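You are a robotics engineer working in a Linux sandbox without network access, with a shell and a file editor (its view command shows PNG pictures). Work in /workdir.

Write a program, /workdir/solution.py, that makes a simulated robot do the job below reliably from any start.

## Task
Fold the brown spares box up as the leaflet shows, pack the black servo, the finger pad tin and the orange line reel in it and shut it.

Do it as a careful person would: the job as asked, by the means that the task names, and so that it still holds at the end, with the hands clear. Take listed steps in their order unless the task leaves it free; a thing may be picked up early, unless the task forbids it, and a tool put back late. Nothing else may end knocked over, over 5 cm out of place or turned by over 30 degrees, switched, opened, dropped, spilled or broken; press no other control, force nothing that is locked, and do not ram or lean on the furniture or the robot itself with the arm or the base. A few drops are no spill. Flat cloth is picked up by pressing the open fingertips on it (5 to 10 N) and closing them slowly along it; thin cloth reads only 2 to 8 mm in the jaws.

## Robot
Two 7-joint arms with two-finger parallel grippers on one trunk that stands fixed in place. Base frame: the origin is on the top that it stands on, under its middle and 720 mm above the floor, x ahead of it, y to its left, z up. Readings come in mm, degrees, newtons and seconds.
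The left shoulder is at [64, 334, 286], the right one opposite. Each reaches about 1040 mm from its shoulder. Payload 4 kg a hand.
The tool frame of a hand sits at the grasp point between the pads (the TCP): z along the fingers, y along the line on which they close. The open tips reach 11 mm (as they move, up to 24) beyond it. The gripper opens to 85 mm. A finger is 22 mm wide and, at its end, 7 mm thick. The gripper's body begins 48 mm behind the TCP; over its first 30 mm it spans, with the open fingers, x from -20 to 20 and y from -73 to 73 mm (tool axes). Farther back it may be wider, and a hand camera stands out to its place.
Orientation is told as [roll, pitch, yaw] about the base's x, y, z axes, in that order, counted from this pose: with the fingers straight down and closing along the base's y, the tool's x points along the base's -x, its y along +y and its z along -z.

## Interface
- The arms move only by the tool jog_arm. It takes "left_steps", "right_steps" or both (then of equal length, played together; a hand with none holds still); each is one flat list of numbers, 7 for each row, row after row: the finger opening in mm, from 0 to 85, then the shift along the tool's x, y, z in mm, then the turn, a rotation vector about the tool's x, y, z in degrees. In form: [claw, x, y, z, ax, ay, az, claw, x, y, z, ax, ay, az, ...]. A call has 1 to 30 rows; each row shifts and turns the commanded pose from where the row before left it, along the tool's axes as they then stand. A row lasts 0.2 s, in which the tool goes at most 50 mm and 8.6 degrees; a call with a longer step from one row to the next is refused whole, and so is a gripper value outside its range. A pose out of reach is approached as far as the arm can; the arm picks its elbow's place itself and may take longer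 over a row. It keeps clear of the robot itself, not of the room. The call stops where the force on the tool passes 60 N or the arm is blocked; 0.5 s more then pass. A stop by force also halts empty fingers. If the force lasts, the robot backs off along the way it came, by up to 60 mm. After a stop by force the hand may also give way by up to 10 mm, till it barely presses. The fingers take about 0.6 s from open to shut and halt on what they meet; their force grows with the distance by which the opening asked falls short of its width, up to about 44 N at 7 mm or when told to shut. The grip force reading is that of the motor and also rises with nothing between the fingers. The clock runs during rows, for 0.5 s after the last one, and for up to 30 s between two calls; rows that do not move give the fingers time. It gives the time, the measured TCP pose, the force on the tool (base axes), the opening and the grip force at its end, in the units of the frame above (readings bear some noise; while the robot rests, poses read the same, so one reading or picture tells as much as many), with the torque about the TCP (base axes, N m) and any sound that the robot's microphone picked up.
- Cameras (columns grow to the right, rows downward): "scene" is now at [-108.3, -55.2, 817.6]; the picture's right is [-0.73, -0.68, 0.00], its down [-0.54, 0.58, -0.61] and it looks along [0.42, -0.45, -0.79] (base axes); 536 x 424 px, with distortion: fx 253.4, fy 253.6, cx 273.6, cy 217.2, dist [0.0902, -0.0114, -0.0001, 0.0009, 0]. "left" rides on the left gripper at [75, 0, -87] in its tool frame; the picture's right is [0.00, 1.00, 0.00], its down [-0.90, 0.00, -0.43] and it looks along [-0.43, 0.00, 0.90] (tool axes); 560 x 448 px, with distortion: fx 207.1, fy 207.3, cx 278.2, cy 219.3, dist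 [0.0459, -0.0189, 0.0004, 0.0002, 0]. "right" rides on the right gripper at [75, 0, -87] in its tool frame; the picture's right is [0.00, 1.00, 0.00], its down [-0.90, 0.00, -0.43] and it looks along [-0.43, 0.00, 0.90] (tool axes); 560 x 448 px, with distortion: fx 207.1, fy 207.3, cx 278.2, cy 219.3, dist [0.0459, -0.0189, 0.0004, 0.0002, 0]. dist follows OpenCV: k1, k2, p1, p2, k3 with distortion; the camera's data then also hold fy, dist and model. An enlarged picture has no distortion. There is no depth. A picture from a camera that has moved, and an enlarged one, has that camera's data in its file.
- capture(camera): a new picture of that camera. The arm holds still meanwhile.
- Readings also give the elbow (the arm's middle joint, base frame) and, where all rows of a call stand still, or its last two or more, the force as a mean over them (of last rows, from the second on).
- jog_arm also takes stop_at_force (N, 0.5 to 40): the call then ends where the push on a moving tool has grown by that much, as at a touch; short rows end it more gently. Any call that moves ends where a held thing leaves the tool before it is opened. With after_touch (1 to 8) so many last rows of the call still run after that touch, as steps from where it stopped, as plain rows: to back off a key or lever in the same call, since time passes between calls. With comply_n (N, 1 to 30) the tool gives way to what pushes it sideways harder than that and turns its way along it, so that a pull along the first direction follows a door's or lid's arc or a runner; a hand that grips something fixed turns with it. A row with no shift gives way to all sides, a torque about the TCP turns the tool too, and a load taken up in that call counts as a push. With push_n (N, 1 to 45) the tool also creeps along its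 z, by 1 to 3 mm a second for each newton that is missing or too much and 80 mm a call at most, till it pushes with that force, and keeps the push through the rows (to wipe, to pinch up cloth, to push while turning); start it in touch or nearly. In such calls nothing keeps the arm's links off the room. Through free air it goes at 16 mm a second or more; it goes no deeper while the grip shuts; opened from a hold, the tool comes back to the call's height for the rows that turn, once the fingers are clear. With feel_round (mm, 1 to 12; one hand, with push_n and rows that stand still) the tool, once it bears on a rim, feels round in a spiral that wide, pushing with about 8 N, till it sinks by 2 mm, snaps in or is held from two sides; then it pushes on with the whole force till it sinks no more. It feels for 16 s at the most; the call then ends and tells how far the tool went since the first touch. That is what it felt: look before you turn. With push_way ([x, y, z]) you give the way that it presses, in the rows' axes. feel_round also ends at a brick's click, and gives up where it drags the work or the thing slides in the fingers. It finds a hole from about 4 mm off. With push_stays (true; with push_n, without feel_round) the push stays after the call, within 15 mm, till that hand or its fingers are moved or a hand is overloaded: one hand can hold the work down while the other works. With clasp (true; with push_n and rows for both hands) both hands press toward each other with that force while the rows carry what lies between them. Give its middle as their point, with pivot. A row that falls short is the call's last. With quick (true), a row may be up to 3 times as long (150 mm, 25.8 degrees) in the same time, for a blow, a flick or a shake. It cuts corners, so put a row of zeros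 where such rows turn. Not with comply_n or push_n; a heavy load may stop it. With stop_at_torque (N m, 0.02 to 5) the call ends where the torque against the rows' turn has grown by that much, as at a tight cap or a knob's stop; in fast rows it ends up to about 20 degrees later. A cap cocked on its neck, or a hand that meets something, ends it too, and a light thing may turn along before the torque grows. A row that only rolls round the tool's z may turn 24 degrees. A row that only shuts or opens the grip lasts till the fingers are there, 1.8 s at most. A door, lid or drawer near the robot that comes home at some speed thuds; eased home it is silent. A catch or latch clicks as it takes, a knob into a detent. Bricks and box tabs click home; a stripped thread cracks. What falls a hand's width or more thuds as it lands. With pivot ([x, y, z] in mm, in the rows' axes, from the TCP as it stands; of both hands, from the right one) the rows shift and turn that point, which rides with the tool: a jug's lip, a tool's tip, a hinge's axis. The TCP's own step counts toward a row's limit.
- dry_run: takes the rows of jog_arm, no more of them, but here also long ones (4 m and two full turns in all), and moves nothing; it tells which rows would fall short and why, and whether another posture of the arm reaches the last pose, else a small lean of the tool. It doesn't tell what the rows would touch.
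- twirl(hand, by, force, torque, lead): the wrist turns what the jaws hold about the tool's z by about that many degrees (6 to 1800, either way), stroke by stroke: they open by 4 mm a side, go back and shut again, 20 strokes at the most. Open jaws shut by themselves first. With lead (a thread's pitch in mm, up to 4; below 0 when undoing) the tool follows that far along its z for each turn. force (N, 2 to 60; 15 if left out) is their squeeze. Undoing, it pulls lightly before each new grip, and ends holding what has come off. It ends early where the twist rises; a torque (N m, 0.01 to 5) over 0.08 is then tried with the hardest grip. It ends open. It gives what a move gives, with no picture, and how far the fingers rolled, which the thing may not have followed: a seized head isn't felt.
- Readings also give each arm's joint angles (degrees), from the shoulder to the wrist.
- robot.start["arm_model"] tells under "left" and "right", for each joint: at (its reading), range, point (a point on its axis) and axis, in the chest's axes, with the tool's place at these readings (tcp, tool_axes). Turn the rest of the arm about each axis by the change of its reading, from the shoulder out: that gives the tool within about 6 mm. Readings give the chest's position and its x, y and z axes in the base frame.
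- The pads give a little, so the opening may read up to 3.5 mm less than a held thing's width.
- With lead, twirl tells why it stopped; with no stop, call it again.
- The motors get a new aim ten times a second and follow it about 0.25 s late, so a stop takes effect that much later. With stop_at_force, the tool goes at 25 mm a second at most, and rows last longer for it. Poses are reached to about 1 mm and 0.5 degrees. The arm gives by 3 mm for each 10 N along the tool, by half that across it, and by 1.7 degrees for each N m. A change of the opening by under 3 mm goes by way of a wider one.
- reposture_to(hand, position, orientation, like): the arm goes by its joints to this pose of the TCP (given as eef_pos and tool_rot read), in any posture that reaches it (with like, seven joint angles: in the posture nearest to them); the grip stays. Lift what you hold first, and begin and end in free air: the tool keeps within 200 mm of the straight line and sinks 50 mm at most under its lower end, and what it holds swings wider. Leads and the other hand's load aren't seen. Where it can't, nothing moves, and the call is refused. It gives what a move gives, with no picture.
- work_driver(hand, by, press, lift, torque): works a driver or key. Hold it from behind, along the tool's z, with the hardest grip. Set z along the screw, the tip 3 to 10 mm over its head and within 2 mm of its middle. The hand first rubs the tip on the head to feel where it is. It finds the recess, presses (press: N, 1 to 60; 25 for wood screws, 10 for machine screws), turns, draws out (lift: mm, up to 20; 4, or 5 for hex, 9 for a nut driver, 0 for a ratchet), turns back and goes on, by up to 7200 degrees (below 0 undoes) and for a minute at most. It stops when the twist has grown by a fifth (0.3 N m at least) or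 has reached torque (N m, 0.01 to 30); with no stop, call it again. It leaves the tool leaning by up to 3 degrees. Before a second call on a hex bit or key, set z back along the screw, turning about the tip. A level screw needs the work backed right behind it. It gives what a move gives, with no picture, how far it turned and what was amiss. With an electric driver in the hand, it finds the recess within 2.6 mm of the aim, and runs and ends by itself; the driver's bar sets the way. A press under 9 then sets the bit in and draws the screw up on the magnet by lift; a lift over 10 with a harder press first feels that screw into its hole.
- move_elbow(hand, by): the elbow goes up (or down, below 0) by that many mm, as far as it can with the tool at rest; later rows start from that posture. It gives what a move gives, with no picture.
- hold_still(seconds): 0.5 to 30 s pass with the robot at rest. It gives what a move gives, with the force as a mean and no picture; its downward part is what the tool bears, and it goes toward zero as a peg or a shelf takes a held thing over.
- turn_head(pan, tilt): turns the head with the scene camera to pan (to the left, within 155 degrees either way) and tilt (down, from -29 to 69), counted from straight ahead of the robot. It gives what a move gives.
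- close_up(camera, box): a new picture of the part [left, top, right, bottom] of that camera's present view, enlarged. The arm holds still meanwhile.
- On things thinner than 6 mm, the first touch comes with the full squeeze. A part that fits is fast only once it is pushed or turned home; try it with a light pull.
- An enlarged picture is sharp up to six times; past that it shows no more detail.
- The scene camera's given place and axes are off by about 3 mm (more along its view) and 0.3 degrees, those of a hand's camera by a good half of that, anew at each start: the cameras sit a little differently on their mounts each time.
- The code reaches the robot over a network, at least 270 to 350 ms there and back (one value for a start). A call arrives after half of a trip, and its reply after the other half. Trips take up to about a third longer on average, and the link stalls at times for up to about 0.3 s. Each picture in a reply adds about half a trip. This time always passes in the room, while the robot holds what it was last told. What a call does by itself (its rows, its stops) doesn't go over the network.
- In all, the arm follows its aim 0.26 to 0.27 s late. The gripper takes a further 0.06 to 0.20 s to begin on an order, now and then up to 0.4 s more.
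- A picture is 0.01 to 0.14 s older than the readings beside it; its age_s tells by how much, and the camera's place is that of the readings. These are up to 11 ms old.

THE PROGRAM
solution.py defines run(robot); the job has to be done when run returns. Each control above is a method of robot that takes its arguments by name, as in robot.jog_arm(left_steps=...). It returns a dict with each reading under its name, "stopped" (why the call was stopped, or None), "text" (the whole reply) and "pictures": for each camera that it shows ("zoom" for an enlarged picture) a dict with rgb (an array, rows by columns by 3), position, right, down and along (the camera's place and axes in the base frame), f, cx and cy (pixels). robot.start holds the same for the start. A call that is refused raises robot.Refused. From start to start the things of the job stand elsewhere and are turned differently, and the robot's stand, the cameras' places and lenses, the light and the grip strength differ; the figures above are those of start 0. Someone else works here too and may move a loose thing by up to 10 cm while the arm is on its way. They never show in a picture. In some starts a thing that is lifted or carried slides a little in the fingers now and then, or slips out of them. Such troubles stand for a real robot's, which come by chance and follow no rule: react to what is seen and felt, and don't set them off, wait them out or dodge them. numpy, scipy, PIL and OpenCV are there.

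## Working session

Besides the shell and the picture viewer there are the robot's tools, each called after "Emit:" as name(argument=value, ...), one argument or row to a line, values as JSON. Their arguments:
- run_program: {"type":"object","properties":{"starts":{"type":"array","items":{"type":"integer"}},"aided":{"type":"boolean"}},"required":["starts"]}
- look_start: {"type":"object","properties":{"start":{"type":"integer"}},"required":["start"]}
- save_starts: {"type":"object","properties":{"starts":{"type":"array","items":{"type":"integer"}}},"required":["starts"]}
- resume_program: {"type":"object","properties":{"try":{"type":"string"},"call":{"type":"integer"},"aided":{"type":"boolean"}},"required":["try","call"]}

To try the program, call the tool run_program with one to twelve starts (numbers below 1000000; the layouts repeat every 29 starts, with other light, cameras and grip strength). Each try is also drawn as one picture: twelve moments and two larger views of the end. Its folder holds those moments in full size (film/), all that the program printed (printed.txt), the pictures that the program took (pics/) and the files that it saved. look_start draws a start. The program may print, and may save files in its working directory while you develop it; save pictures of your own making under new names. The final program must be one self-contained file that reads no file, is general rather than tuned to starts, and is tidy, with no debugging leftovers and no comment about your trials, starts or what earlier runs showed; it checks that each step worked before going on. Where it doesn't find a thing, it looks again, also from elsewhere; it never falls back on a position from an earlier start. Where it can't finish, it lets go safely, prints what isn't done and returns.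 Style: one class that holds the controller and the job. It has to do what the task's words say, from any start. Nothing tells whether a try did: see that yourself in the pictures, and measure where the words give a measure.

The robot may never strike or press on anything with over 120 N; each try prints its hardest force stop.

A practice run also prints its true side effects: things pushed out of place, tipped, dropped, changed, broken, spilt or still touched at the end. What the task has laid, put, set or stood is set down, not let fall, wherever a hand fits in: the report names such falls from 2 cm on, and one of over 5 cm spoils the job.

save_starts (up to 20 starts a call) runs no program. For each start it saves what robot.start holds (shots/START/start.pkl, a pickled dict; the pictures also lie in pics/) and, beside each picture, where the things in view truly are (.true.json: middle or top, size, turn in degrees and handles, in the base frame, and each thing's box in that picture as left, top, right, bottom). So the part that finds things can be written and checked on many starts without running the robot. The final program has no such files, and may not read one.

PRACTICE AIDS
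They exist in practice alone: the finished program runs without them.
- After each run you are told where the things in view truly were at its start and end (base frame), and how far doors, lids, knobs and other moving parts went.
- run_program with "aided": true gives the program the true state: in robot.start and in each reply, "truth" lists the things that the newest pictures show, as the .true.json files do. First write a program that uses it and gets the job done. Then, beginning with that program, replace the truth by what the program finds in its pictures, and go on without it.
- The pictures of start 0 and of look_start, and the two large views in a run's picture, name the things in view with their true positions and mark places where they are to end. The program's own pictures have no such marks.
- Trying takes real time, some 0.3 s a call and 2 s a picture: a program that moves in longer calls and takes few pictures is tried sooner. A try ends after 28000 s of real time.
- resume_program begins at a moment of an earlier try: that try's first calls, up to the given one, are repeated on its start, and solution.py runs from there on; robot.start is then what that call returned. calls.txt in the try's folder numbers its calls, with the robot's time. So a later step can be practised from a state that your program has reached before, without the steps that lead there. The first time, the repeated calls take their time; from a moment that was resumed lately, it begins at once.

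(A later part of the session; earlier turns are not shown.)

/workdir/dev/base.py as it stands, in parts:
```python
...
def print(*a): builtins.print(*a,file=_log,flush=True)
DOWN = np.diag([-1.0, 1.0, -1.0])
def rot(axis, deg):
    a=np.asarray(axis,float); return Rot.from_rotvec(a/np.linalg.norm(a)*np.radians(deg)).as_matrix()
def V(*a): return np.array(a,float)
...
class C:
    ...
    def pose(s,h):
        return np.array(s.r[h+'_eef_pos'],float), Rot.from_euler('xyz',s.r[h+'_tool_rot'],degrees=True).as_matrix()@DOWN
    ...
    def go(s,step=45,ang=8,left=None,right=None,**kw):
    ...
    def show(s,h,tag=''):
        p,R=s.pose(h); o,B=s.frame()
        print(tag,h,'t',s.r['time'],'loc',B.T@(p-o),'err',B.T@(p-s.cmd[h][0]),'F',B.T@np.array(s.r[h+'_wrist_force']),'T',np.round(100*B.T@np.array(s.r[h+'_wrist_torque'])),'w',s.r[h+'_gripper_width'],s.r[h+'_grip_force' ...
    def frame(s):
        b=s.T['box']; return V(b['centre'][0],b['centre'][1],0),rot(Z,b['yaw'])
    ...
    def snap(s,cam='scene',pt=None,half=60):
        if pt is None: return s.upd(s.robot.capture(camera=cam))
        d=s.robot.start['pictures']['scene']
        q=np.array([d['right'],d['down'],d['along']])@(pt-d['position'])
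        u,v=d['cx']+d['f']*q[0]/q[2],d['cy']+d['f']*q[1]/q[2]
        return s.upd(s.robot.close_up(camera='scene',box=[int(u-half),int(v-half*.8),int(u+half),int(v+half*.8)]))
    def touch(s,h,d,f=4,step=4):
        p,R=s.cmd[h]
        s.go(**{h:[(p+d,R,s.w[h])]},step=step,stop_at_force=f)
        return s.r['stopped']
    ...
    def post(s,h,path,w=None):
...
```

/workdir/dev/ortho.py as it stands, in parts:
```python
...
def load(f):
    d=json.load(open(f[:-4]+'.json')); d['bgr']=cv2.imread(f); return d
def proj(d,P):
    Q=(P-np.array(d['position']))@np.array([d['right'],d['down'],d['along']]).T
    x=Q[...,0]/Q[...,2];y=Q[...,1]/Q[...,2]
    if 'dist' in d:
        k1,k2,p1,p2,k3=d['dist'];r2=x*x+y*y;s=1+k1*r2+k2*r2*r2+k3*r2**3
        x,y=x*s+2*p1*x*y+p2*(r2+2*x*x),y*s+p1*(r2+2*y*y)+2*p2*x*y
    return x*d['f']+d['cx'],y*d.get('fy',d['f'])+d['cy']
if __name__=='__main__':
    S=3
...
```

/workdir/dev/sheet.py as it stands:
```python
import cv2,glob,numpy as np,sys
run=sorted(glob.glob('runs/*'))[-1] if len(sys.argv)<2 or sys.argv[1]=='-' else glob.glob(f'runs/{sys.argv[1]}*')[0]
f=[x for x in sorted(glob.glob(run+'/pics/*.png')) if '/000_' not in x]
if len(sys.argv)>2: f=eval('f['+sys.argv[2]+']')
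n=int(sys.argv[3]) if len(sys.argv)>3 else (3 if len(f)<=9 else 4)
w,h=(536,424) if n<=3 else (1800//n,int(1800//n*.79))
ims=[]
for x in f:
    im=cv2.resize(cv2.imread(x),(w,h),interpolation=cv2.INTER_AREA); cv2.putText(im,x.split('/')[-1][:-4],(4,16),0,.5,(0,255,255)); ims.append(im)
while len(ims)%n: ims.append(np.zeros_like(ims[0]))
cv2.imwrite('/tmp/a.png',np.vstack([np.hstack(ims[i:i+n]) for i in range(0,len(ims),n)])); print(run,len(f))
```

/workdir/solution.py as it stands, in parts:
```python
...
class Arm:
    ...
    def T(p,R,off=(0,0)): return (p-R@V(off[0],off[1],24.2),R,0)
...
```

View /workdir/runs/017_start16/film.png

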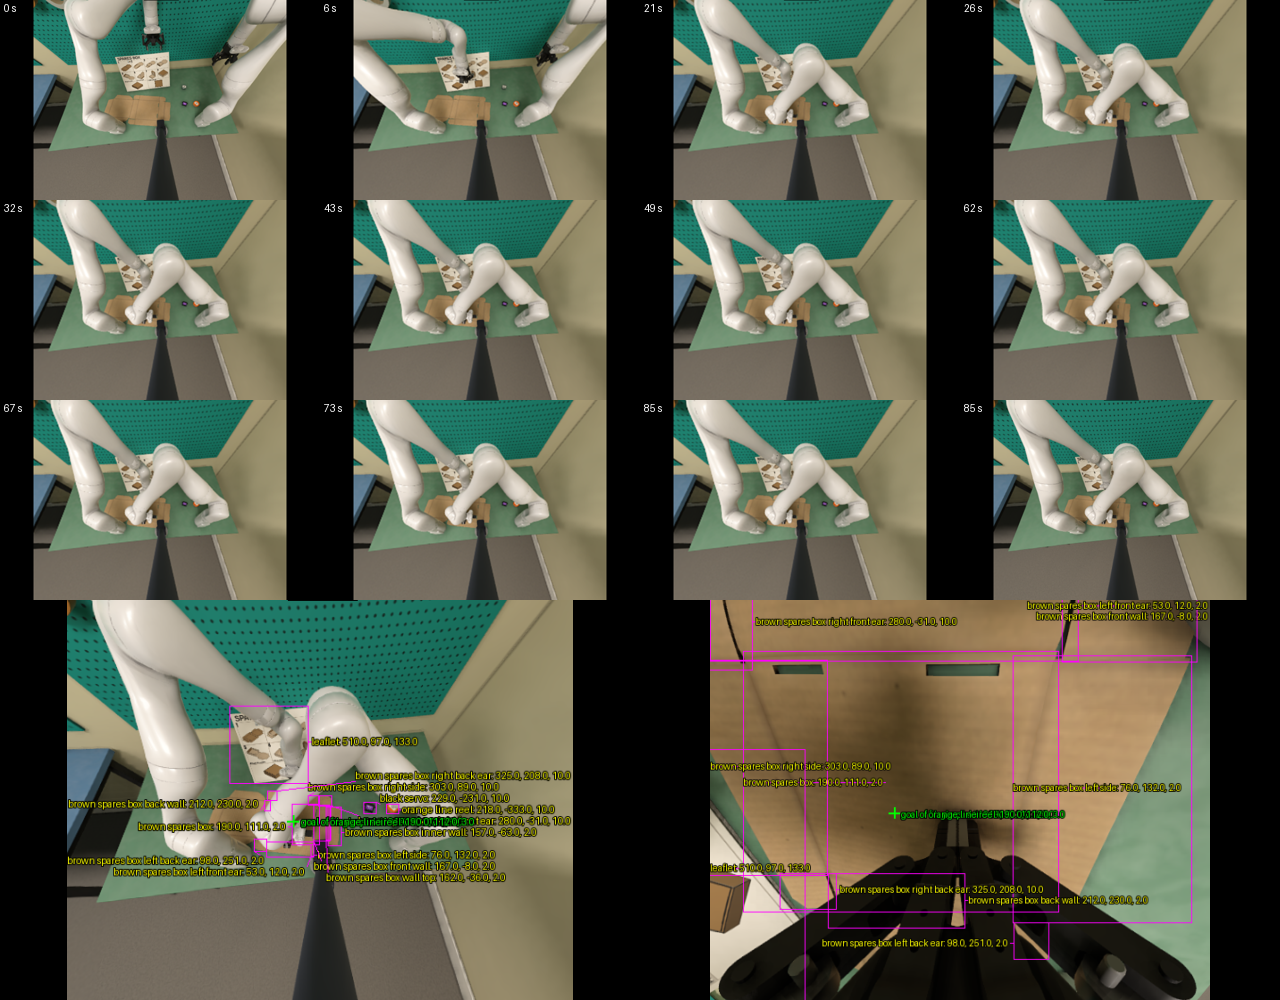

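```bash
cd /workdir; python dev/sheet.py 010; ls runs/017_start16/film
```

```text
runs/010_start17 8
00_0s.png
01_6s.png
02_21s.png
03_26s.png
04_32s.png
05_43s.png
06_49s.png
07_62s.png
08_67s.png
09_73s.png
10_85s.png
11_85s.png
```

View /tmp/a.png

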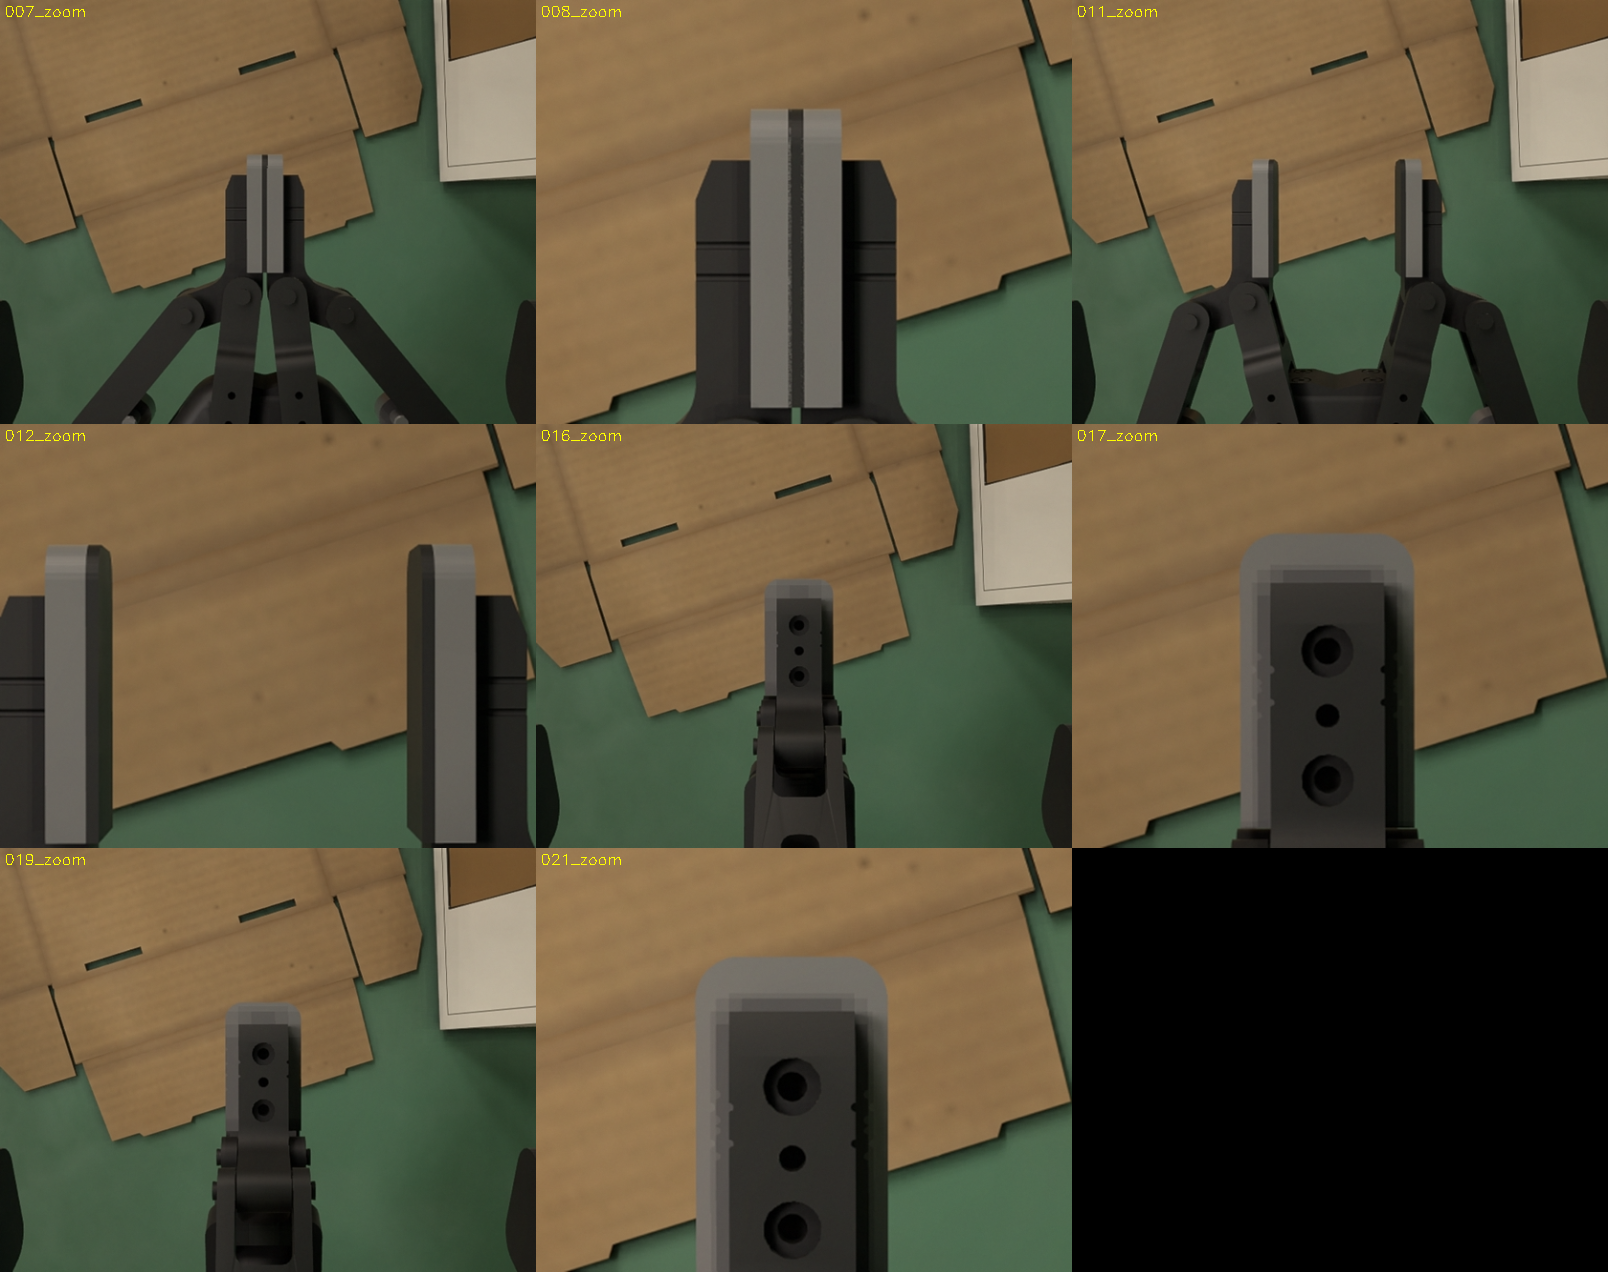

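```bash
cd /workdir; cat > dev/e6.py <<'E'
def run(robot):
    c=C(robot); t0=time.time()
    c.go(left=[(*c.cmd['left'],0)],right=[(*c.cmd['right'],0)])
    c.post('left',[(V(330,420,380),DOWN)])
    for p,yaw,lean in ((V(250,-60,150),90,35),(V(300,-150,120),110,45),(V(260,-200,200),150,30)):
        R=rot(Z,yaw-90)@rot(Y,lean)@rot(Z,90)@DOWN
        c.post('right',[(p,R)])
        robot.capture(camera='right')
    robot.capture(camera='left')
    c.post('right',[(V(330,-300,200),DOWN)])
    t=c.T['leaflet']; o=V(*t['centre'][:2],0); B=rot(Z,t['yaw'])
    R=rot(Z,90)@DOWN
    c.post('right',[(o+B@V(280,-60,200),R),(o+B@V(200,-60,40),R)])
    c.go(right=[(o+B@V(260,-80,60),R,0)]); c.snap()
    c.touch('right',B@V(-70,0,0),f=6,step=4); c.show('right'); print(B.T@(c.pose('right')[0]-o)); c.snap(); print(c.T['leaflet'])
    robot.capture(camera='right')
E
cat dev/base.py dev/kin.py dev/e6.py > solution.py
```

```text
(no output)
```

Emit:
run_program(
  starts=[16],
  aided=true,
)

```text
start 16: the program ran to its end; ended at 43 s after 16 calls; force stops 0; side effects: none; picture: runs/018_start16/film.png
truly, at the start (base frame, mm): brown spares box middle [200.0, 107.0, 2.0], turned -9.0 degrees; black servo middle [229.0, -231.0, 10.0], turned -113.0 degrees; brown spares box inside top [200.0, 108.0, 3.0], turned -9.0 degrees; finger pad tin middle [404.0, -256.0, 10.0], turned 76.0 degrees; orange line reel middle [218.0, -333.0, 10.0], turned -145.0 degrees; leaflet middle [510.0, 97.0, 133.0], turned -86.0 degrees; brown spares box right side middle [315.0, 88.0, 2.0], turned to 0.0 degrees (shut 90.0, open 0.0); brown spares box right front ear middle [295.0, -33.0, 2.0], turned to -0.0 degrees (shut 90.0, open 0.0); brown spares box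 right back ear middle [334.0, 208.0, 2.0], turned to 0.0 degrees (shut 90.0, open 0.0)
truly, at the end (base frame, mm): brown spares box middle [200.0, 107.0, 2.0], turned -9.0 degrees; black servo middle [229.0, -231.0, 10.0], turned -113.0 degrees; brown spares box inside top [200.0, 108.0, 3.0], turned -9.0 degrees; finger pad tin middle [404.0, -256.0, 10.0], turned 76.0 degrees; orange line reel middle [218.0, -333.0, 10.0], turned -145.0 degrees; brown spares box right front ear middle [295.0, -33.0, 2.0], turned to -0.0 degrees (shut 90.0, open 0.0); leaflet middle [513.0, 127.0, 133.0], turned -87.0 degrees; brown spares box right side middle [315.0, 88.0, 2.0], turned to 0.0 degrees (shut 90.0, open 0.0); brown spares box inner wall middle [172.0, -68.0, 2.0], turned to 0.0 degrees (shut 90.0, open 0.0); brown spares box wall top middle [177.0, -41.0, 2.0], turned to -0.0 degrees (shut 90.0, open 0.0); brown spares box front wall middle [181.0, -13.0, 2.0], turned to -0.0 degrees (shut 90.0, open 0.0); brown spares box right back ear middle [334.0, 208.0, 2.0], turned to 0.0 degrees (shut 90.0, open 0.0); tape roll middle [616.0, 450.0, 562.0], turned -90.0 degrees; tape roll middle [616.0, 600.0, 562.0], turned -90.0 degrees; brown spares box lid flap middle [255.0, 451.0, 2.0], turned to 0.0 degrees (shut 90.0, open 0.0); brown spares box right lid wing middle [343.0, 328.0, 2.0], turned to 0.0 degrees (shut 90.0, open 0.0)
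truly, parts that move: brown spares box right side turns from 90 (shut) to 0 (open) degrees: 0 at the start, 0 to 0 on the way, 0 at the end; brown spares box right front ear turns from 90 (shut) to 0 (open) degrees: -0 at the start, -0 to -0 on the way, -0 at the end; brown spares box right back ear turns from 90 (shut) to 0 (open) degrees: 0 at the start, 0 to 0 on the way, 0 at the end; brown spares box lid flap turns from 90 (shut) to 0 (open) degrees: 0 at the start, 0 to 0 on the way, 0 at the end; brown spares box right lid wing turns from 90 (shut) to 0 (open) degrees: 0 at the start, 0 to 0 on the way, 0 at the end; brown spares box lid turns from 90 (shut) to 0 (open) degrees: 0 at the start, 0 to 0 on the way, 0 at the end; brown spares box left lid wing turns from 90 (shut) to 0 (open) degrees: 0 at the start, 0 to 0 on the way, 0 at the end; brown spares box back wall turns from 90 (shut) to 0 (open) degrees: -0 at the start, -0 to -0 on the way, -0 at the end
```

```bash
cd /workdir; cat $(ls -d runs/*|tail -1)/log.txt; python dev/sheet.py
```

```text
post left [  99.6    9.6  132.1   98.2   -7.1   88.3 -146.9] margin 25.0 elbow 699.9384759136557
posted left t 16.9 loc [ 79.3 329.8 380.1] err [-0.1  0.3  0.1] F [-0.  -0.6  0.8] T [-2.  3.  1.] w 0.0 23.6 {} [200.0, 107.0, 2.0] -9.0 0
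post right [  47.2   35.2   16.4  102.3  -27.2   77.4 -107. ] margin 25.0 elbow 628.8896132018915
posted right t 19.8 loc [  75.7 -157.   149.9] err [ 0.2  0.1 -0.1] F [-0.3  0.2 -1. ] T [ 2. -2.  1.] w 0.0 23.3 {} [200.0, 107.0, 2.0] -9.0 0
post right [ 33.9  46.6   7.   92.3 -10.   86.6 -92.2] margin 25.0 elbow 574.5128511865829
posted right t 22.3 loc [ 139.4 -238.   120.1] err [0.4 0.2 0.1] F [-0.2 -0.6  0.5] T [ 6. -0. -2.] w 0.0 23.6 {} [200.0, 107.0, 2.0] -9.0 0
post right [ 43.4  20.9  -0.  111.3   8.4  77.  -77.4] margin 25.0 elbow 679.0449214381633
posted right t 25.0 loc [ 107.6 -293.8  200.3] err [0.3 0.  0.3] F [0.1 0.3 0. ] T [ 1.  0. -1.] w 0.0 23.9 {} [200.0, 107.0, 2.0] -9.0 0
post right [  82.7   17.1   94.   126.8  -20.7   56.3 -156.6] margin 18.229595352782304 elbow 686.0799856059407
posted right t 31.4 loc [ 192.1 -381.8  200.5] err [ 0.  -0.1  0.5] F [-0.3  0.4 -0.5] T [ 0. -2.  0.] w 0.0 23.6 {} [200.0, 107.0, 2.0] -9.0 0
post right [ 42.1  24.9  32.7  99.  -15.2  60.5 -94.3] margin 25.0 elbow 593.9081625574486
posted right t 35.7 loc [ 312.6 -247.6  199.9] err [ 0.3  0.2 -0.1] F [ 0.1 -0.3  0. ] T [-1.  2.  0.] w 0.0 23.4 {} [200.0, 107.0, 2.0] -9.0 0
 right t 42.3 loc [ 272.  -164.5   60.1] err [-0.6  0.   0.1] F [-0.1 -0.2  0.1] T [ 3. -4. -1.] w 0.0 23.6 {} [200.0, 107.0, 2.0] -9.0 0
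[189.8 -80.5  60.1]
{'name': 'leaflet', 'centre': [513.0, 127.0, 133.0], 'size': [420.0, 193.0, 265.0], 'yaw': -87.0, 'tilt': 0, 'foot_top_z': [0.0, 265.0]}
runs/018_start16 7
```

View /tmp/a.png

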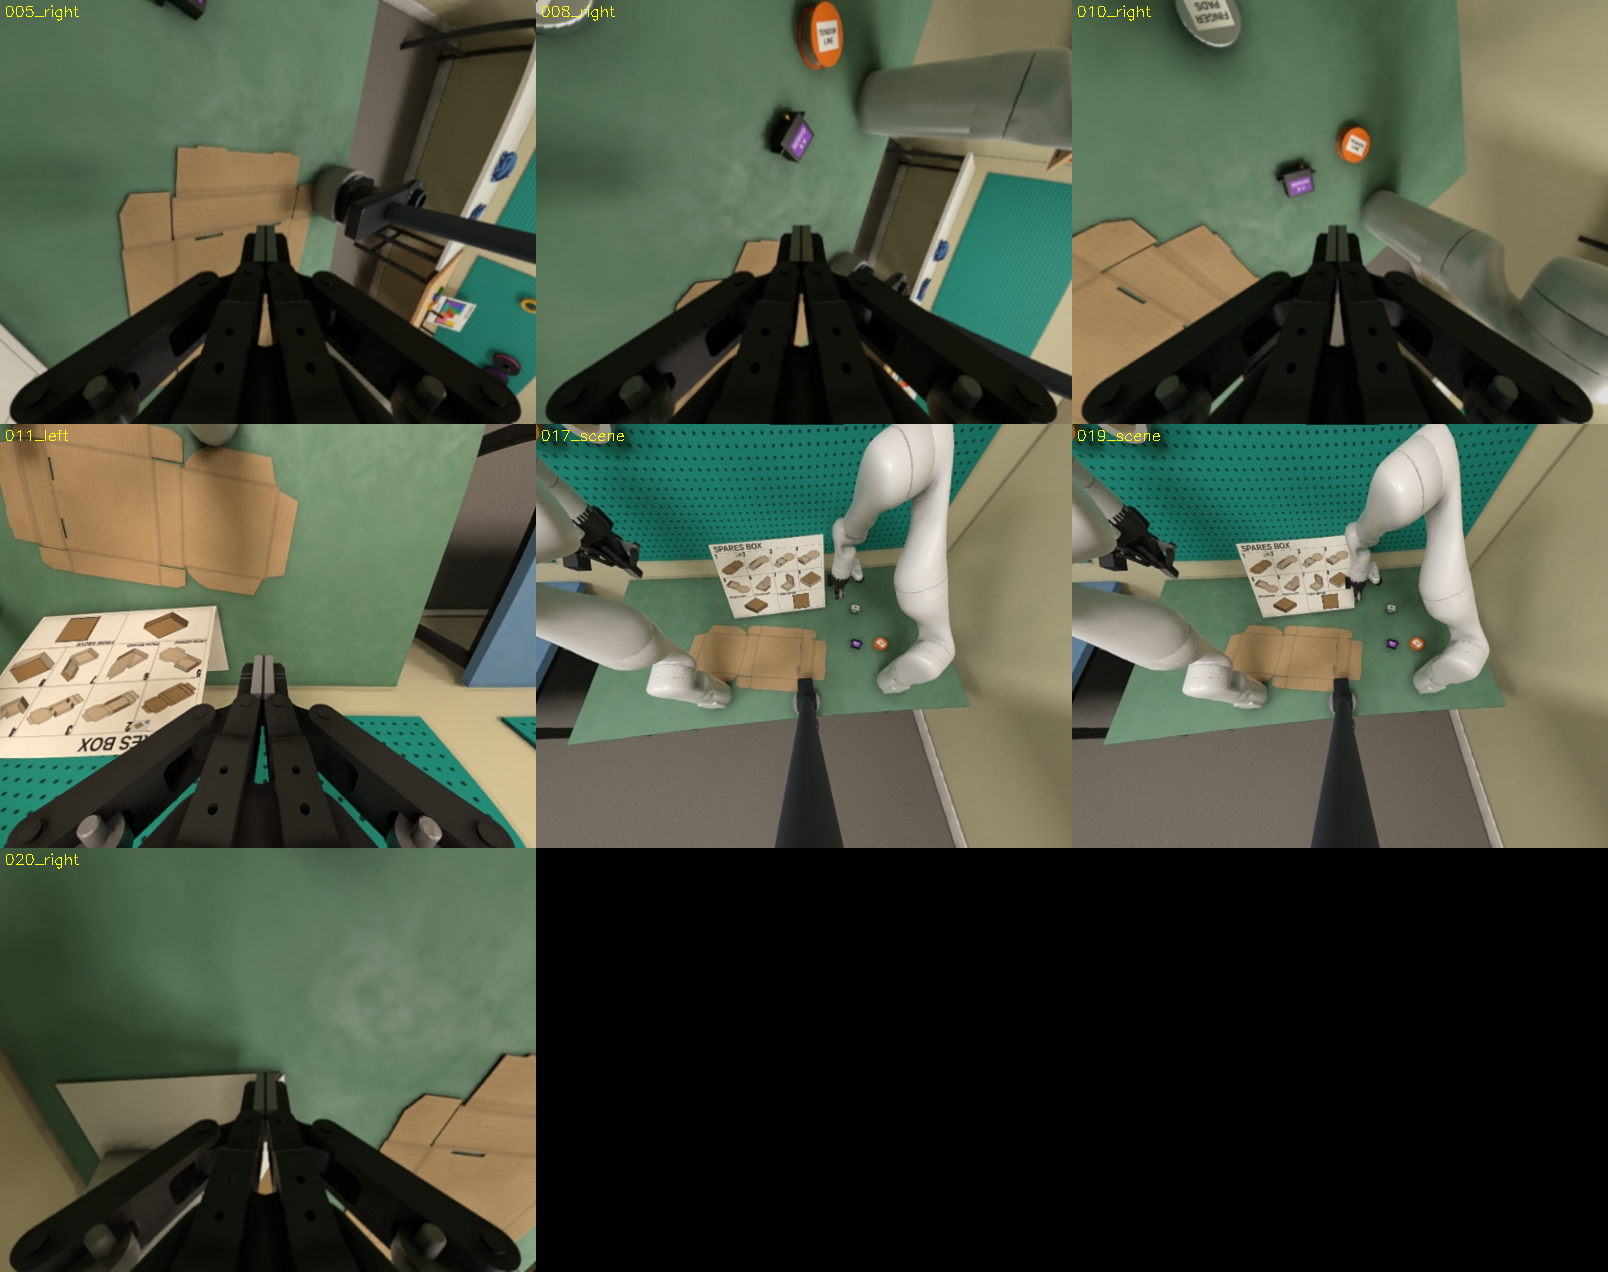

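```bash
cd /workdir
cat > dev/maps.py <<'E'
import cv2,json,numpy as np,sys
sys.path.insert(0,'dev'); from ortho import *
half=[(0,-199.2),(86,-199.2),(88.5,-152),(93,-146),(93,-96),(94.5,-93),(94.5,-153),(128,-153),(138.5,-133),(138.5,-93),(140.7,-93),(140.7,93),(138.5,93),(138.5,130),(128,149.5),(94.5,149.5),(88,152),(115,168),(129,197),(129,307),(88,323),(83,330),(72,371),(0,371)]
OUT=np.array(half+[(-x,y) for x,y in half[::-1]])
def truth(s):
    T={}
    for c in ('scene','left','right'):
        for t in json.load(open(f'shots/{s}/pics/000_{c}.true.json'))['things']: T[t['name']]=t
    return T
def R2(a): a=np.radians(a); return np.array([[np.cos(a),-np.sin(a)],[np.sin(a),np.cos(a)]])
if __name__=='__main__':
    ims=[];S=.26
    for s in eval(sys.argv[1]):
        xs=np.arange(900,-400,-1/S);ys=np.arange(750,-1000,-1/S)
        P=np.stack(np.broadcast_arrays(xs[:,None],ys[None,:],0.),-1)
        out=np.zeros(P.shape[:2]+(3,),np.uint8)
        for c in ('left','right','scene'):
            d=load(f'shots/{s}/pics/000_{c}.png');u,v=proj(d,P)
            ok=(u>1)&(v>1)&(u<d['bgr'].shape[1]-2)&(v<d['bgr'].shape[0]-2)&((P-d['position'])@np.array(d['along'])>.45*np.linalg.norm(P-d['position'],axis=-1))
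            if c!='scene': ok&=v<240
            im=cv2.remap(d['bgr'],u.astype('f4'),v.astype('f4'),cv2.INTER_LINEAR)
            g=(out[...,1]>out[...,2]*1.15)
            ok&=~g if c=='scene' else ok
            out[ok]=im[ok]
        px=lambda p:np.int32(np.stack([(750-p[...,1])*S,(900-p[...,0])*S],-1))
        T=truth(s)
        b=T['brown spares box'];cv2.polylines(out,[px(OUT@R2(b['yaw']).T+b['centre'][:2])],1,(0,200,255))
        if 'leaflet' in T:
            b=T['leaflet'];cv2.polylines(out,[px(np.array([(1,1),(1,-1),(-1,-1),(-1,1)])*(210,96)@R2(b['yaw']).T+b['centre'][:2])],1,(255,0,255))
        for n,t in T.items():
            if 'box' not in n and n!='leaflet': cv2.circle(out,tuple(px(np.array(t['centre']))),7,(0,0,255) if t['centre'][2]<50 else (255,255,0))
        for y in (334,-334):
            for r in (46,245,700): cv2.circle(out,tuple(px(np.array([64,y]))),int(r*S),(255,255,255))
        cv2.circle(out,tuple(px(np.array([0,0]))),int(46*S),(255,255,255))
        cv2.putText(out,str(s),(4,20),0,.7,(0,255,255),2);ims.append(out)
    while len(ims)%4: ims.append(ims[0]*0)
    cv2.imwrite('/tmp/a.png',np.vstack([np.hstack(ims[i:i+4]) for i in range(0,len(ims),4)]))
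E
python dev/maps.py "[0,4,6,7,10,11,12,14,15,18,19,22,24,26,27,28]"
```

```text
(no output)
```

View /tmp/a.png

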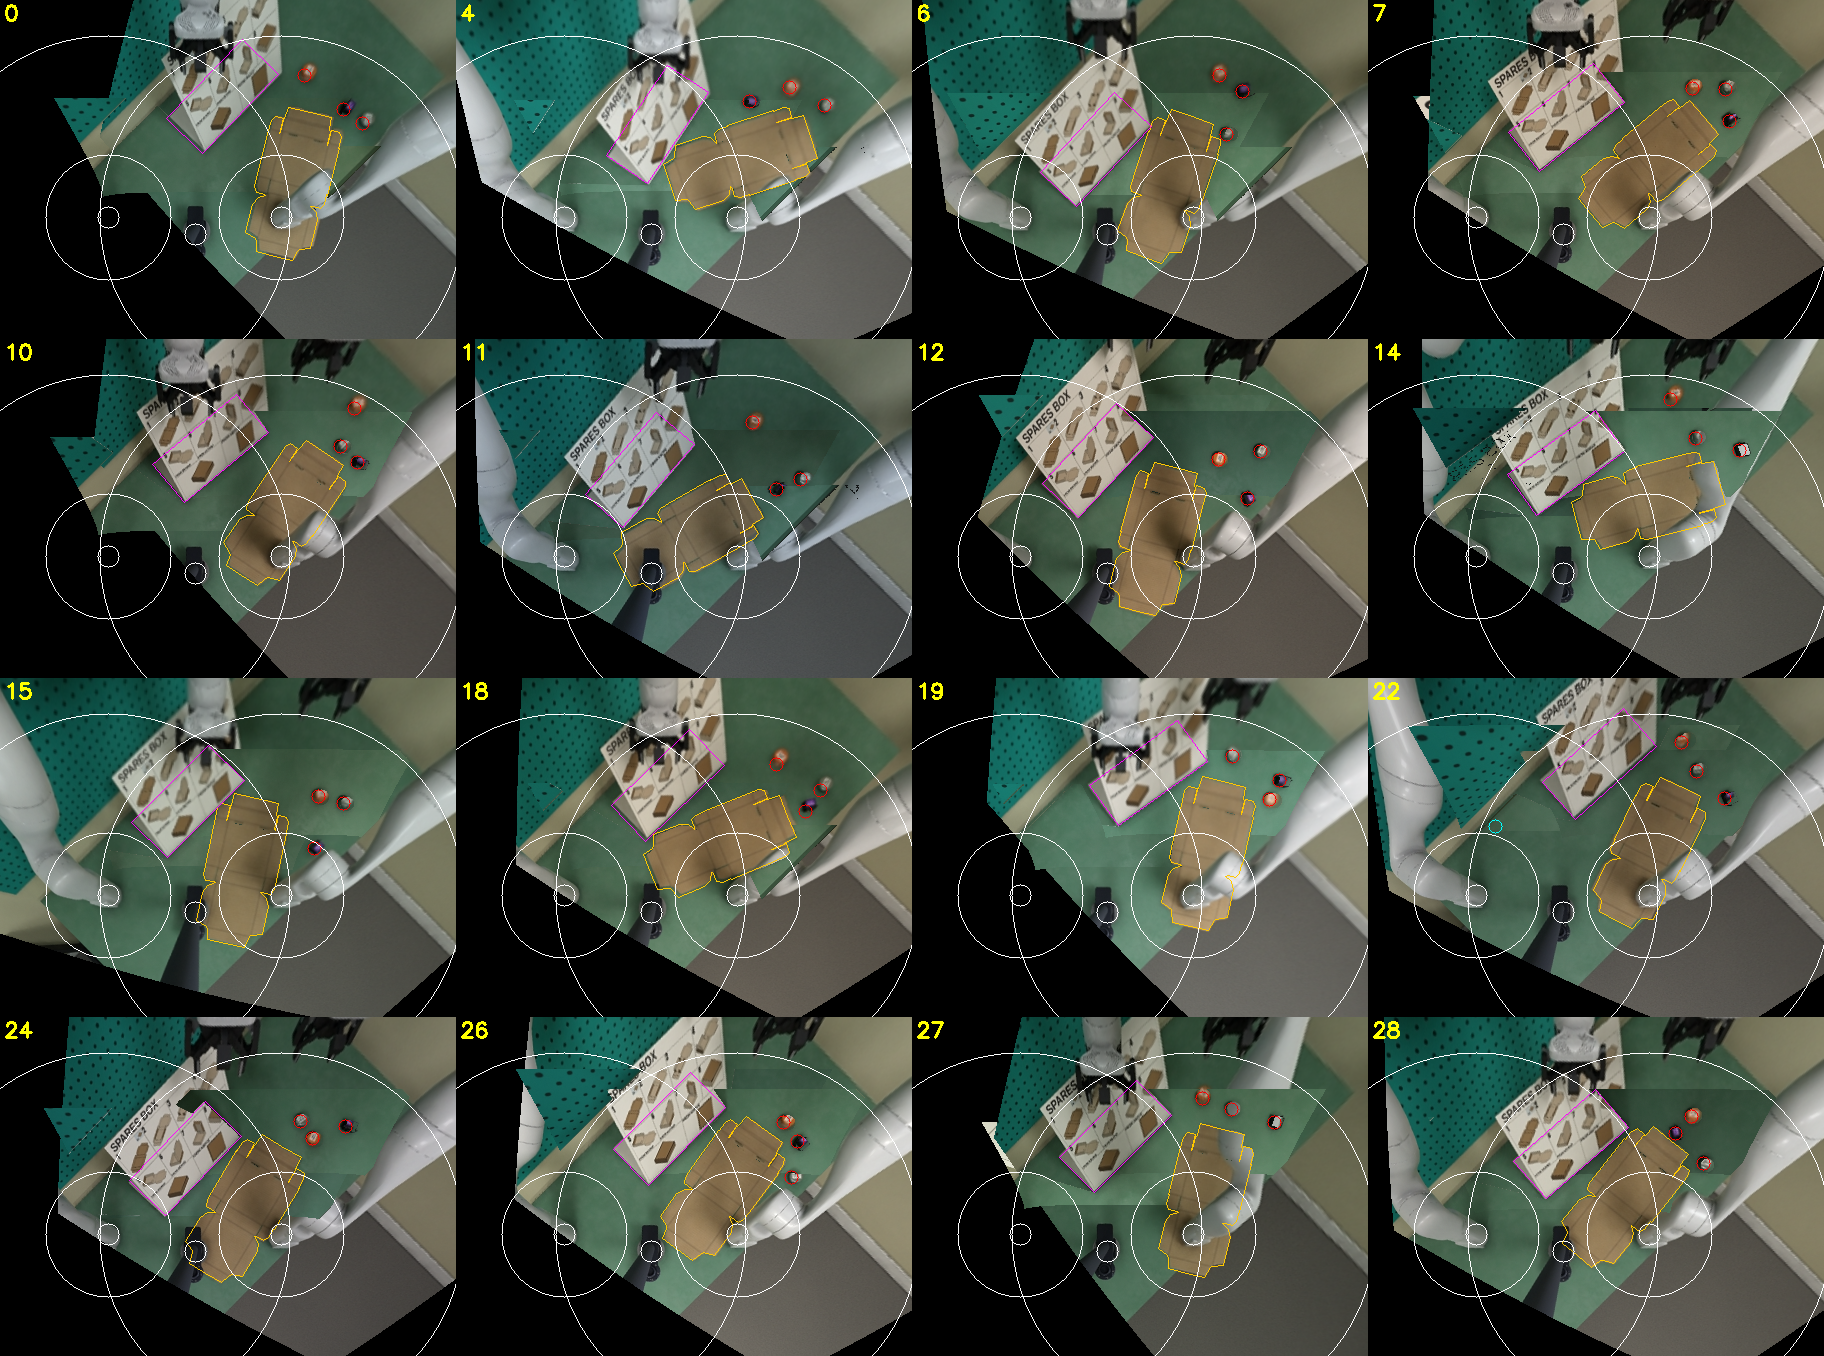

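```bash
cd /workdir; cat > dev/e7.py <<'E'
def run(robot):
    c=C(robot); t0=time.time()
    c.go(left=[(*c.cmd['left'],0)],right=[(*c.cmd['right'],0)])
    def J(tag): print(tag,c.r['left_joint angles'],c.r['right_joint angles'])
    c.go(left=[(V(200,60,300),DOWN,0)],right=[(V(400,-600,200),DOWN,0),(V(420,-420,150),DOWN,0)]); J('a')
    o,B=c.frame(); W=lambda x,y,z:o+B@V(x,y,z)
    p=W(0,-75,0)
    c.go(right=[(p+V(0,0,45),DOWN,0)]); c.go(right=[(p+V(0,0,21),DOWN,0)],step=4); c.snap(); c.show('right'); J('b')
    for d in (V(40,0,0),V(80,-20,0),V(100,-40,0)):
        c.go(right=[(p+d+V(0,0,21),DOWN,0)],step=10); c.show('right')
    c.go(right=[(V(380,-400,300),DOWN,0)]); J('c')
    # left camera looks at right hand
    Rl=rot(Z,-90)@rot(Y,-60)@rot(Z,180)@DOWN
    c.post('left',[(V(300,-60,350),Rl)])
    for yaw in (0,90):
        c.go(right=[(V(380,-400,250),rot(Z,yaw)@DOWN,0)]); J(yaw)
        robot.capture(camera='left'); print(c.pose('right'))
    c.post('left',[(V(250,-50,300),DOWN)])
    for yl,yr in ((0,0),(90,0),(90,90),(-90,90),(-90,0),(-90,-90)):
        Rr=rot(Z,yr)@DOWN
        c.go(left=[(V(250,0,300),rot(Z,yl)@DOWN,0)],right=[(V(380,-300,300),Rr,0)])
        rows=c.rows('right',[(V(250,-250,300),Rr,0),],step=500)
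        c.go(right=[(V(290,-260,300),Rr,0)]); c.go(left=[(V(290,0,300),rot(Z,yl)@DOWN,0)]); J((yl,yr))
        rows=c.rows('right',[(V(290,-50,300),Rr,0)],step=7)
        r=robot.dry_run(right_steps=[float(x) for r in rows for x in (r[0],*r[1],*r[2])]); print(r['text'][:600], [k for k in r if 'left' not in k and 'right' not in k])
E
cat dev/base.py dev/kin.py dev/e7.py > solution.py
```

```text
(no output)
```

Emit:
run_program(
  starts=[0],
  aided=true,
)

```text
start 0: the program crashed; ended at 73 s after 39 calls; force stops 0; side effects: none; picture: runs/019_start0/film.png
truly, at the start (base frame, mm): brown spares box middle [274.0, -395.0, 2.0], turned 76.0 degrees; black servo middle [477.0, -571.0, 10.0], turned -32.0 degrees; brown spares box inside top [272.0, -394.0, 3.0], turned 76.0 degrees; finger pad tin middle [426.0, -644.0, 10.0], turned 170.0 degrees; orange line reel middle [608.0, -422.0, 10.0], turned 155.0 degrees; leaflet middle [529.0, -107.0, 133.0], turned -44.0 degrees; brown spares box left side middle [247.0, -507.0, 2.0], turned to 0.0 degrees (shut 90.0, open 0.0); brown spares box left front ear middle [366.0, -536.0, 2.0], turned to -0.0 degrees (shut 90.0, open 0.0); brown spares box right side middle [301.0, -282.0, 2.0], turned to 0.0 degrees (shut 90.0, open 0.0); brown spares box left back ear middle [130.0, -479.0, 2.0], turned to 0.0 degrees (shut 90.0, open 0.0); brown spares box right front ear middle [420.0, -311.0, 2.0], turned to -0.0 degrees (shut 90.0, open 0.0); brown spares box right back ear middle [184.0, -253.0, 2.0], turned to 0.0 degrees (shut 90.0, open 0.0)
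truly, at the end (base frame, mm): brown spares box middle [357.0, -421.0, 2.0], turned 75.0 degrees; black servo middle [497.0, -583.0, 10.0], turned -34.0 degrees; brown spares box inside top [355.0, -421.0, 3.0], turned 75.0 degrees; finger pad tin middle [426.0, -644.0, 10.0], turned 170.0 degrees; orange line reel middle [608.0, -422.0, 10.0], turned 155.0 degrees; brown spares box right back ear middle [270.0, -278.0, 2.0], turned to 0.0 degrees (shut 90.0, open 0.0); brown spares box right side middle [387.0, -309.0, 2.0], turned to 0.3 degrees (shut 90.0, open 0.0); brown spares box right lid wing middle [152.0, -256.0, 2.0], turned to 0.0 degrees (shut 90.0, open 0.0); brown spares box back wall middle [240.0, -390.0, 2.0], turned to -0.1 degrees (shut 90.0, open 0.0); leaflet middle [529.0, -107.0, 133.0], turned -44.0 degrees; brown spares box lid middle [128.0, -360.0, 2.0], turned to 0.1 degrees (shut 90.0, open 0.0); brown spares box right front ear middle [505.0, -341.0, 2.0], turned to 0.2 degrees (shut 90.0, open 0.0); brown spares box left back ear middle [210.0, -502.0, 2.0], turned to 0.0 degrees (shut 90.0, open 0.0); brown spares box front wall middle [474.0, -452.0, 2.0], turned to 0.0 degrees (shut 90.0, open 0.0); brown spares box left side middle [327.0, -533.0, 2.0], turned to 0.2 degrees (shut 90.0, open 0.0); brown spares box left lid wing middle [97.0, -462.0, 2.0], turned to 0.0 degrees (shut 90.0, open 0.0)
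truly, parts that move: brown spares box left side turns from 90 (shut) to 0 (open) degrees: 0 at the start, 0 to 0.3 on the way, 0.2 at the end; brown spares box left front ear turns from 90 (shut) to 0 (open) degrees: -0 at the start, -0 to 0.3 on the way, 0.3 at the end; brown spares box right side turns from 90 (shut) to 0 (open) degrees: 0 at the start, 0 to 0.3 on the way, 0.3 at the end; brown spares box left back ear turns from 90 (shut) to 0 (open) degrees: 0 at the start, 0 to 0 on the way, 0 at the end; brown spares box right front ear turns from 90 (shut) to 0 (open) degrees: -0 at the start, -0 to 0.2 on the way, 0.2 at the end; brown spares box right back ear turns from 90 (shut) to 0 (open) degrees: 0 at the start, 0 to 0 on the way, 0 at the end; brown spares box wall top turns from 90 (shut) to 0 (open) degrees: -0 at the start, -0 to 0.1 on the way, 0.1 at the end; brown spares box front wall turns from 90 (shut) to 0 (open) degrees: -0 at the start, -0 to 0.2 on the way, 0 at the end
Traceback (most recent call last):
  File "solution.py", line 141, in run
    r=robot.dry_run(right_steps=[float(x) for r in rows for x in (r[0],*r[1],*r[2])]); print(r['text'][:600], [k for k in r if 'left' not in k and 'right' not in k])
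Refused: steps must be a list of 7 to 210 entries
```

```bash
cd /workdir; cat $(ls -d runs/*|tail -1)/log.txt; python dev/sheet.py
```

```text
a [54.6, 0.8, -7.6, 107.4, 0.1, 71.9, 117.7] [0.0, 20.3, 18.5, 114.9, -8.7, 46.0, -156.5]
 right t 8.2 loc [ -1.4 -74.9  26.7] err [-1.4  0.1  5.7] F [ 0.   1.2 14.2] T [8. 4. 1.] w 0.2 34.4 {} [274.0, -395.0, 2.0] 76.0 0
b [54.6, 0.7, -7.6, 107.4, 0.1, 71.9, 117.7] [-9.8, 32.3, 9.1, 134.4, -20.1, 14.4, -143.0]
 right t 10.3 loc [ -1.9 -81.7  26.7] err [-2.6  2.   5.7] F [-1.2  8.7 20.3] T [10.  6. -3.] w 0.2 33.7 {} [305.0, -395.0, 2.0] 77.0 0
 right t 12.1 loc [ -2.4 -86.4  26.8] err [-0.4  1.4  5.8] F [ 0.5  5.3 14.3] T [ 8. -4. -1.] w 0.2 34.0 {} [342.0, -410.0, 2.0] 76.0 0
 right t 13.6 loc [ -5.7 -93.1  26.6] err [2.1 1.9 5.6] F [ 2.5  4.6 17.6] T [12. -6. -2.] w 0.2 34.4 {} [357.0, -421.0, 2.0] 75.0 0
c [54.6, 0.8, -7.6, 107.3, 0.1, 71.9, 117.7] [6.0, 3.0, 20.0, 104.9, -1.1, 72.0, -165.6]
post left [  1.7   5.  -26.6 125.4 -79.   49.2 118.5] margin 19.64872786565625 elbow 705.2661033845006
posted left t 20.9 loc [334.4 148.4 349.9] err [ 0.4 -0.1 -0.1] F [-0.8  0.3  0.3] T [ 1. -2. -2.] w 0.0 35.5 {} [357.0, -421.0, 2.0] 75.0 0
0 [2.9, 4.8, -25.3, 125.5, -79.2, 49.2, 118.6] [5.1, 6.3, 20.2, 111.1, -2.5, 63.0, -163.9]
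(array([ 379.4, -402.8,  250.8]), array([[-1.,  0., -0.],
       [ 0.,  1.,  0.],
       [ 0.,  0., -1.]]))
90 [2.9, 4.8, -25.3, 125.5, -79.2, 49.2, 118.6] [-1.4, 6.6, 12.4, 110.8, -1.6, 62.9, -75.2]
(array([ 380.8, -399.9,  250. ]), array([[ 0., -1., -0.],
       [-1., -0., -0.],
       [ 0.,  0., -1.]]))
post left [ 74.5  16.7  15.1  88.4  -4.4  75.5 121.2] margin 25.0 elbow 688.4765860352152
posted left t 31.3 loc [330.4 199.4 299.7] err [-0.2  0.  -0.3] F [-0.7 -0.3 -0.6] T [-1.  2. -2.] w 0.0 35.5 {} [357.0, -421.0, 2.0] 75.0 0
(0, 0) [63.5, 13.6, 11.3, 92.4, -2.9, 74.3, 128.5] [99.7, 36.5, 129.8, 117.0, -27.3, 88.4, -142.9]
right hand would fall short: row 23, 24, 25, 26, 27, 28, 29, 30 (row 23: the arm would meet the other arm; short by 5.0 mm and 0.0 degrees; no clear posture reaches the last pose from here; it does with the tool turned by [11.0, 11.0, 0.0] degrees about the base axes) ['stopped', 'text', 'truth', 'pictures']
(90, 0) [74.9, 14.2, 26.3, 92.9, -6.6, 74.5, 42.7] [100.1, 35.7, 129.4, 116.8, -26.9, 87.9, -143.6]
right hand would fall short: row 23, 24, 25, 26, 27, 28, 29, 30 (row 23: the arm would meet the other arm; short by 5.0 mm and 0.0 degrees; no clear posture reaches the last pose from here; it does with the tool turned by [11.0, 11.0, 0.0] degrees about the base axes) ['stopped', 'text', 'truth', 'pictures']
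(90, 90) [74.1, 14.2, 25.2, 92.6, -6.3, 74.8, 42.3] [115.1, 24.3, 128.8, 116.5, -19.0, 79.9, -70.2]
right hand would fall short: row 23, 24, 25, 26, 27, 28, 29, 30 (row 23: the arm would meet the other arm; short by 5.0 mm and 0.0 degrees; no clear posture reaches the last pose from here; it does with the tool turned by [0.0, -15.0, 0.0] degrees about the base axes) ['stopped', 'text', 'truth', 'pictures']
STOPPED stopped in row 21 (left hand): the arm was blocked (upper arm on somet
STOPPED stopped in row 1 (left hand): the arm was blocked (upper arm on someth
(-90, 90) [31.4, 14.2, -36.0, 94.4, 8.9, 73.8, 175.3] [116.6, 23.8, 129.4, 116.7, -18.5, 79.6, -71.2]
right hand would fall short: row 27, 28, 29, 30 (row 27: the arm would meet the other arm; short by 8.0 mm and 0.0 degrees; no clear posture reaches the last pose from here; it does with the tool turned by [0.0, 15.0, 0.0] degrees about the base axes) ['stopped', 'text', 'truth', 'pictures']
STOPPED stopped in row 1 (left hand): the arm was blocked (upper arm on someth
STOPPED stopped in row 1 (left hand): the arm was blocked (upper arm on someth
(-90, 0) [31.1, 14.1, -37.0, 94.5, 9.0, 73.7, 175.6] [88.6, 46.0, 132.7, 116.7, -32.3, 97.0, -129.8]
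right hand would fall short: row 25, 26, 27, 28, 29, 30 (row 25: the arm would meet the other arm; short by 6.0 mm and 0.0 degrees; no clear posture reaches the last pose from here; it does with the tool turned by [0.0, 15.0, 0.0] degrees about the base axes) ['stopped', 'text', 'truth', 'pictures']
STOPPED stopped in row 1 (left hand): the arm was blocked (upper arm on someth
SHORT ['right'] [array([-0.1, -0.2,  0.6])]  turn about the tool's z of: [0.0, -360.0]
the left upper arm leant on something, up to 52 N
chest position: [-0.1, 0.1, 285.8]
chest axes: [[1.0, 0.0, 0.0001], [0.0, 1.0, -0.0002], [-0.0001, 0.0002, 1.0]]
head pan, tilt: [-46.9, 52.4]
hardest press of base, trunk or arm so far: 72 N
stops so far: 5
STOPPED stopped in row 1 (left hand): the arm was blocked (upper arm on someth
(-90, -90) [30.8, 13.9, -38.0, 94.7, 9.1, 73.5, 175.9] [83.3, 50.7, 134.9, 116.5, -33.9, 101.7, -175.5]
runs/019_start0 3
```

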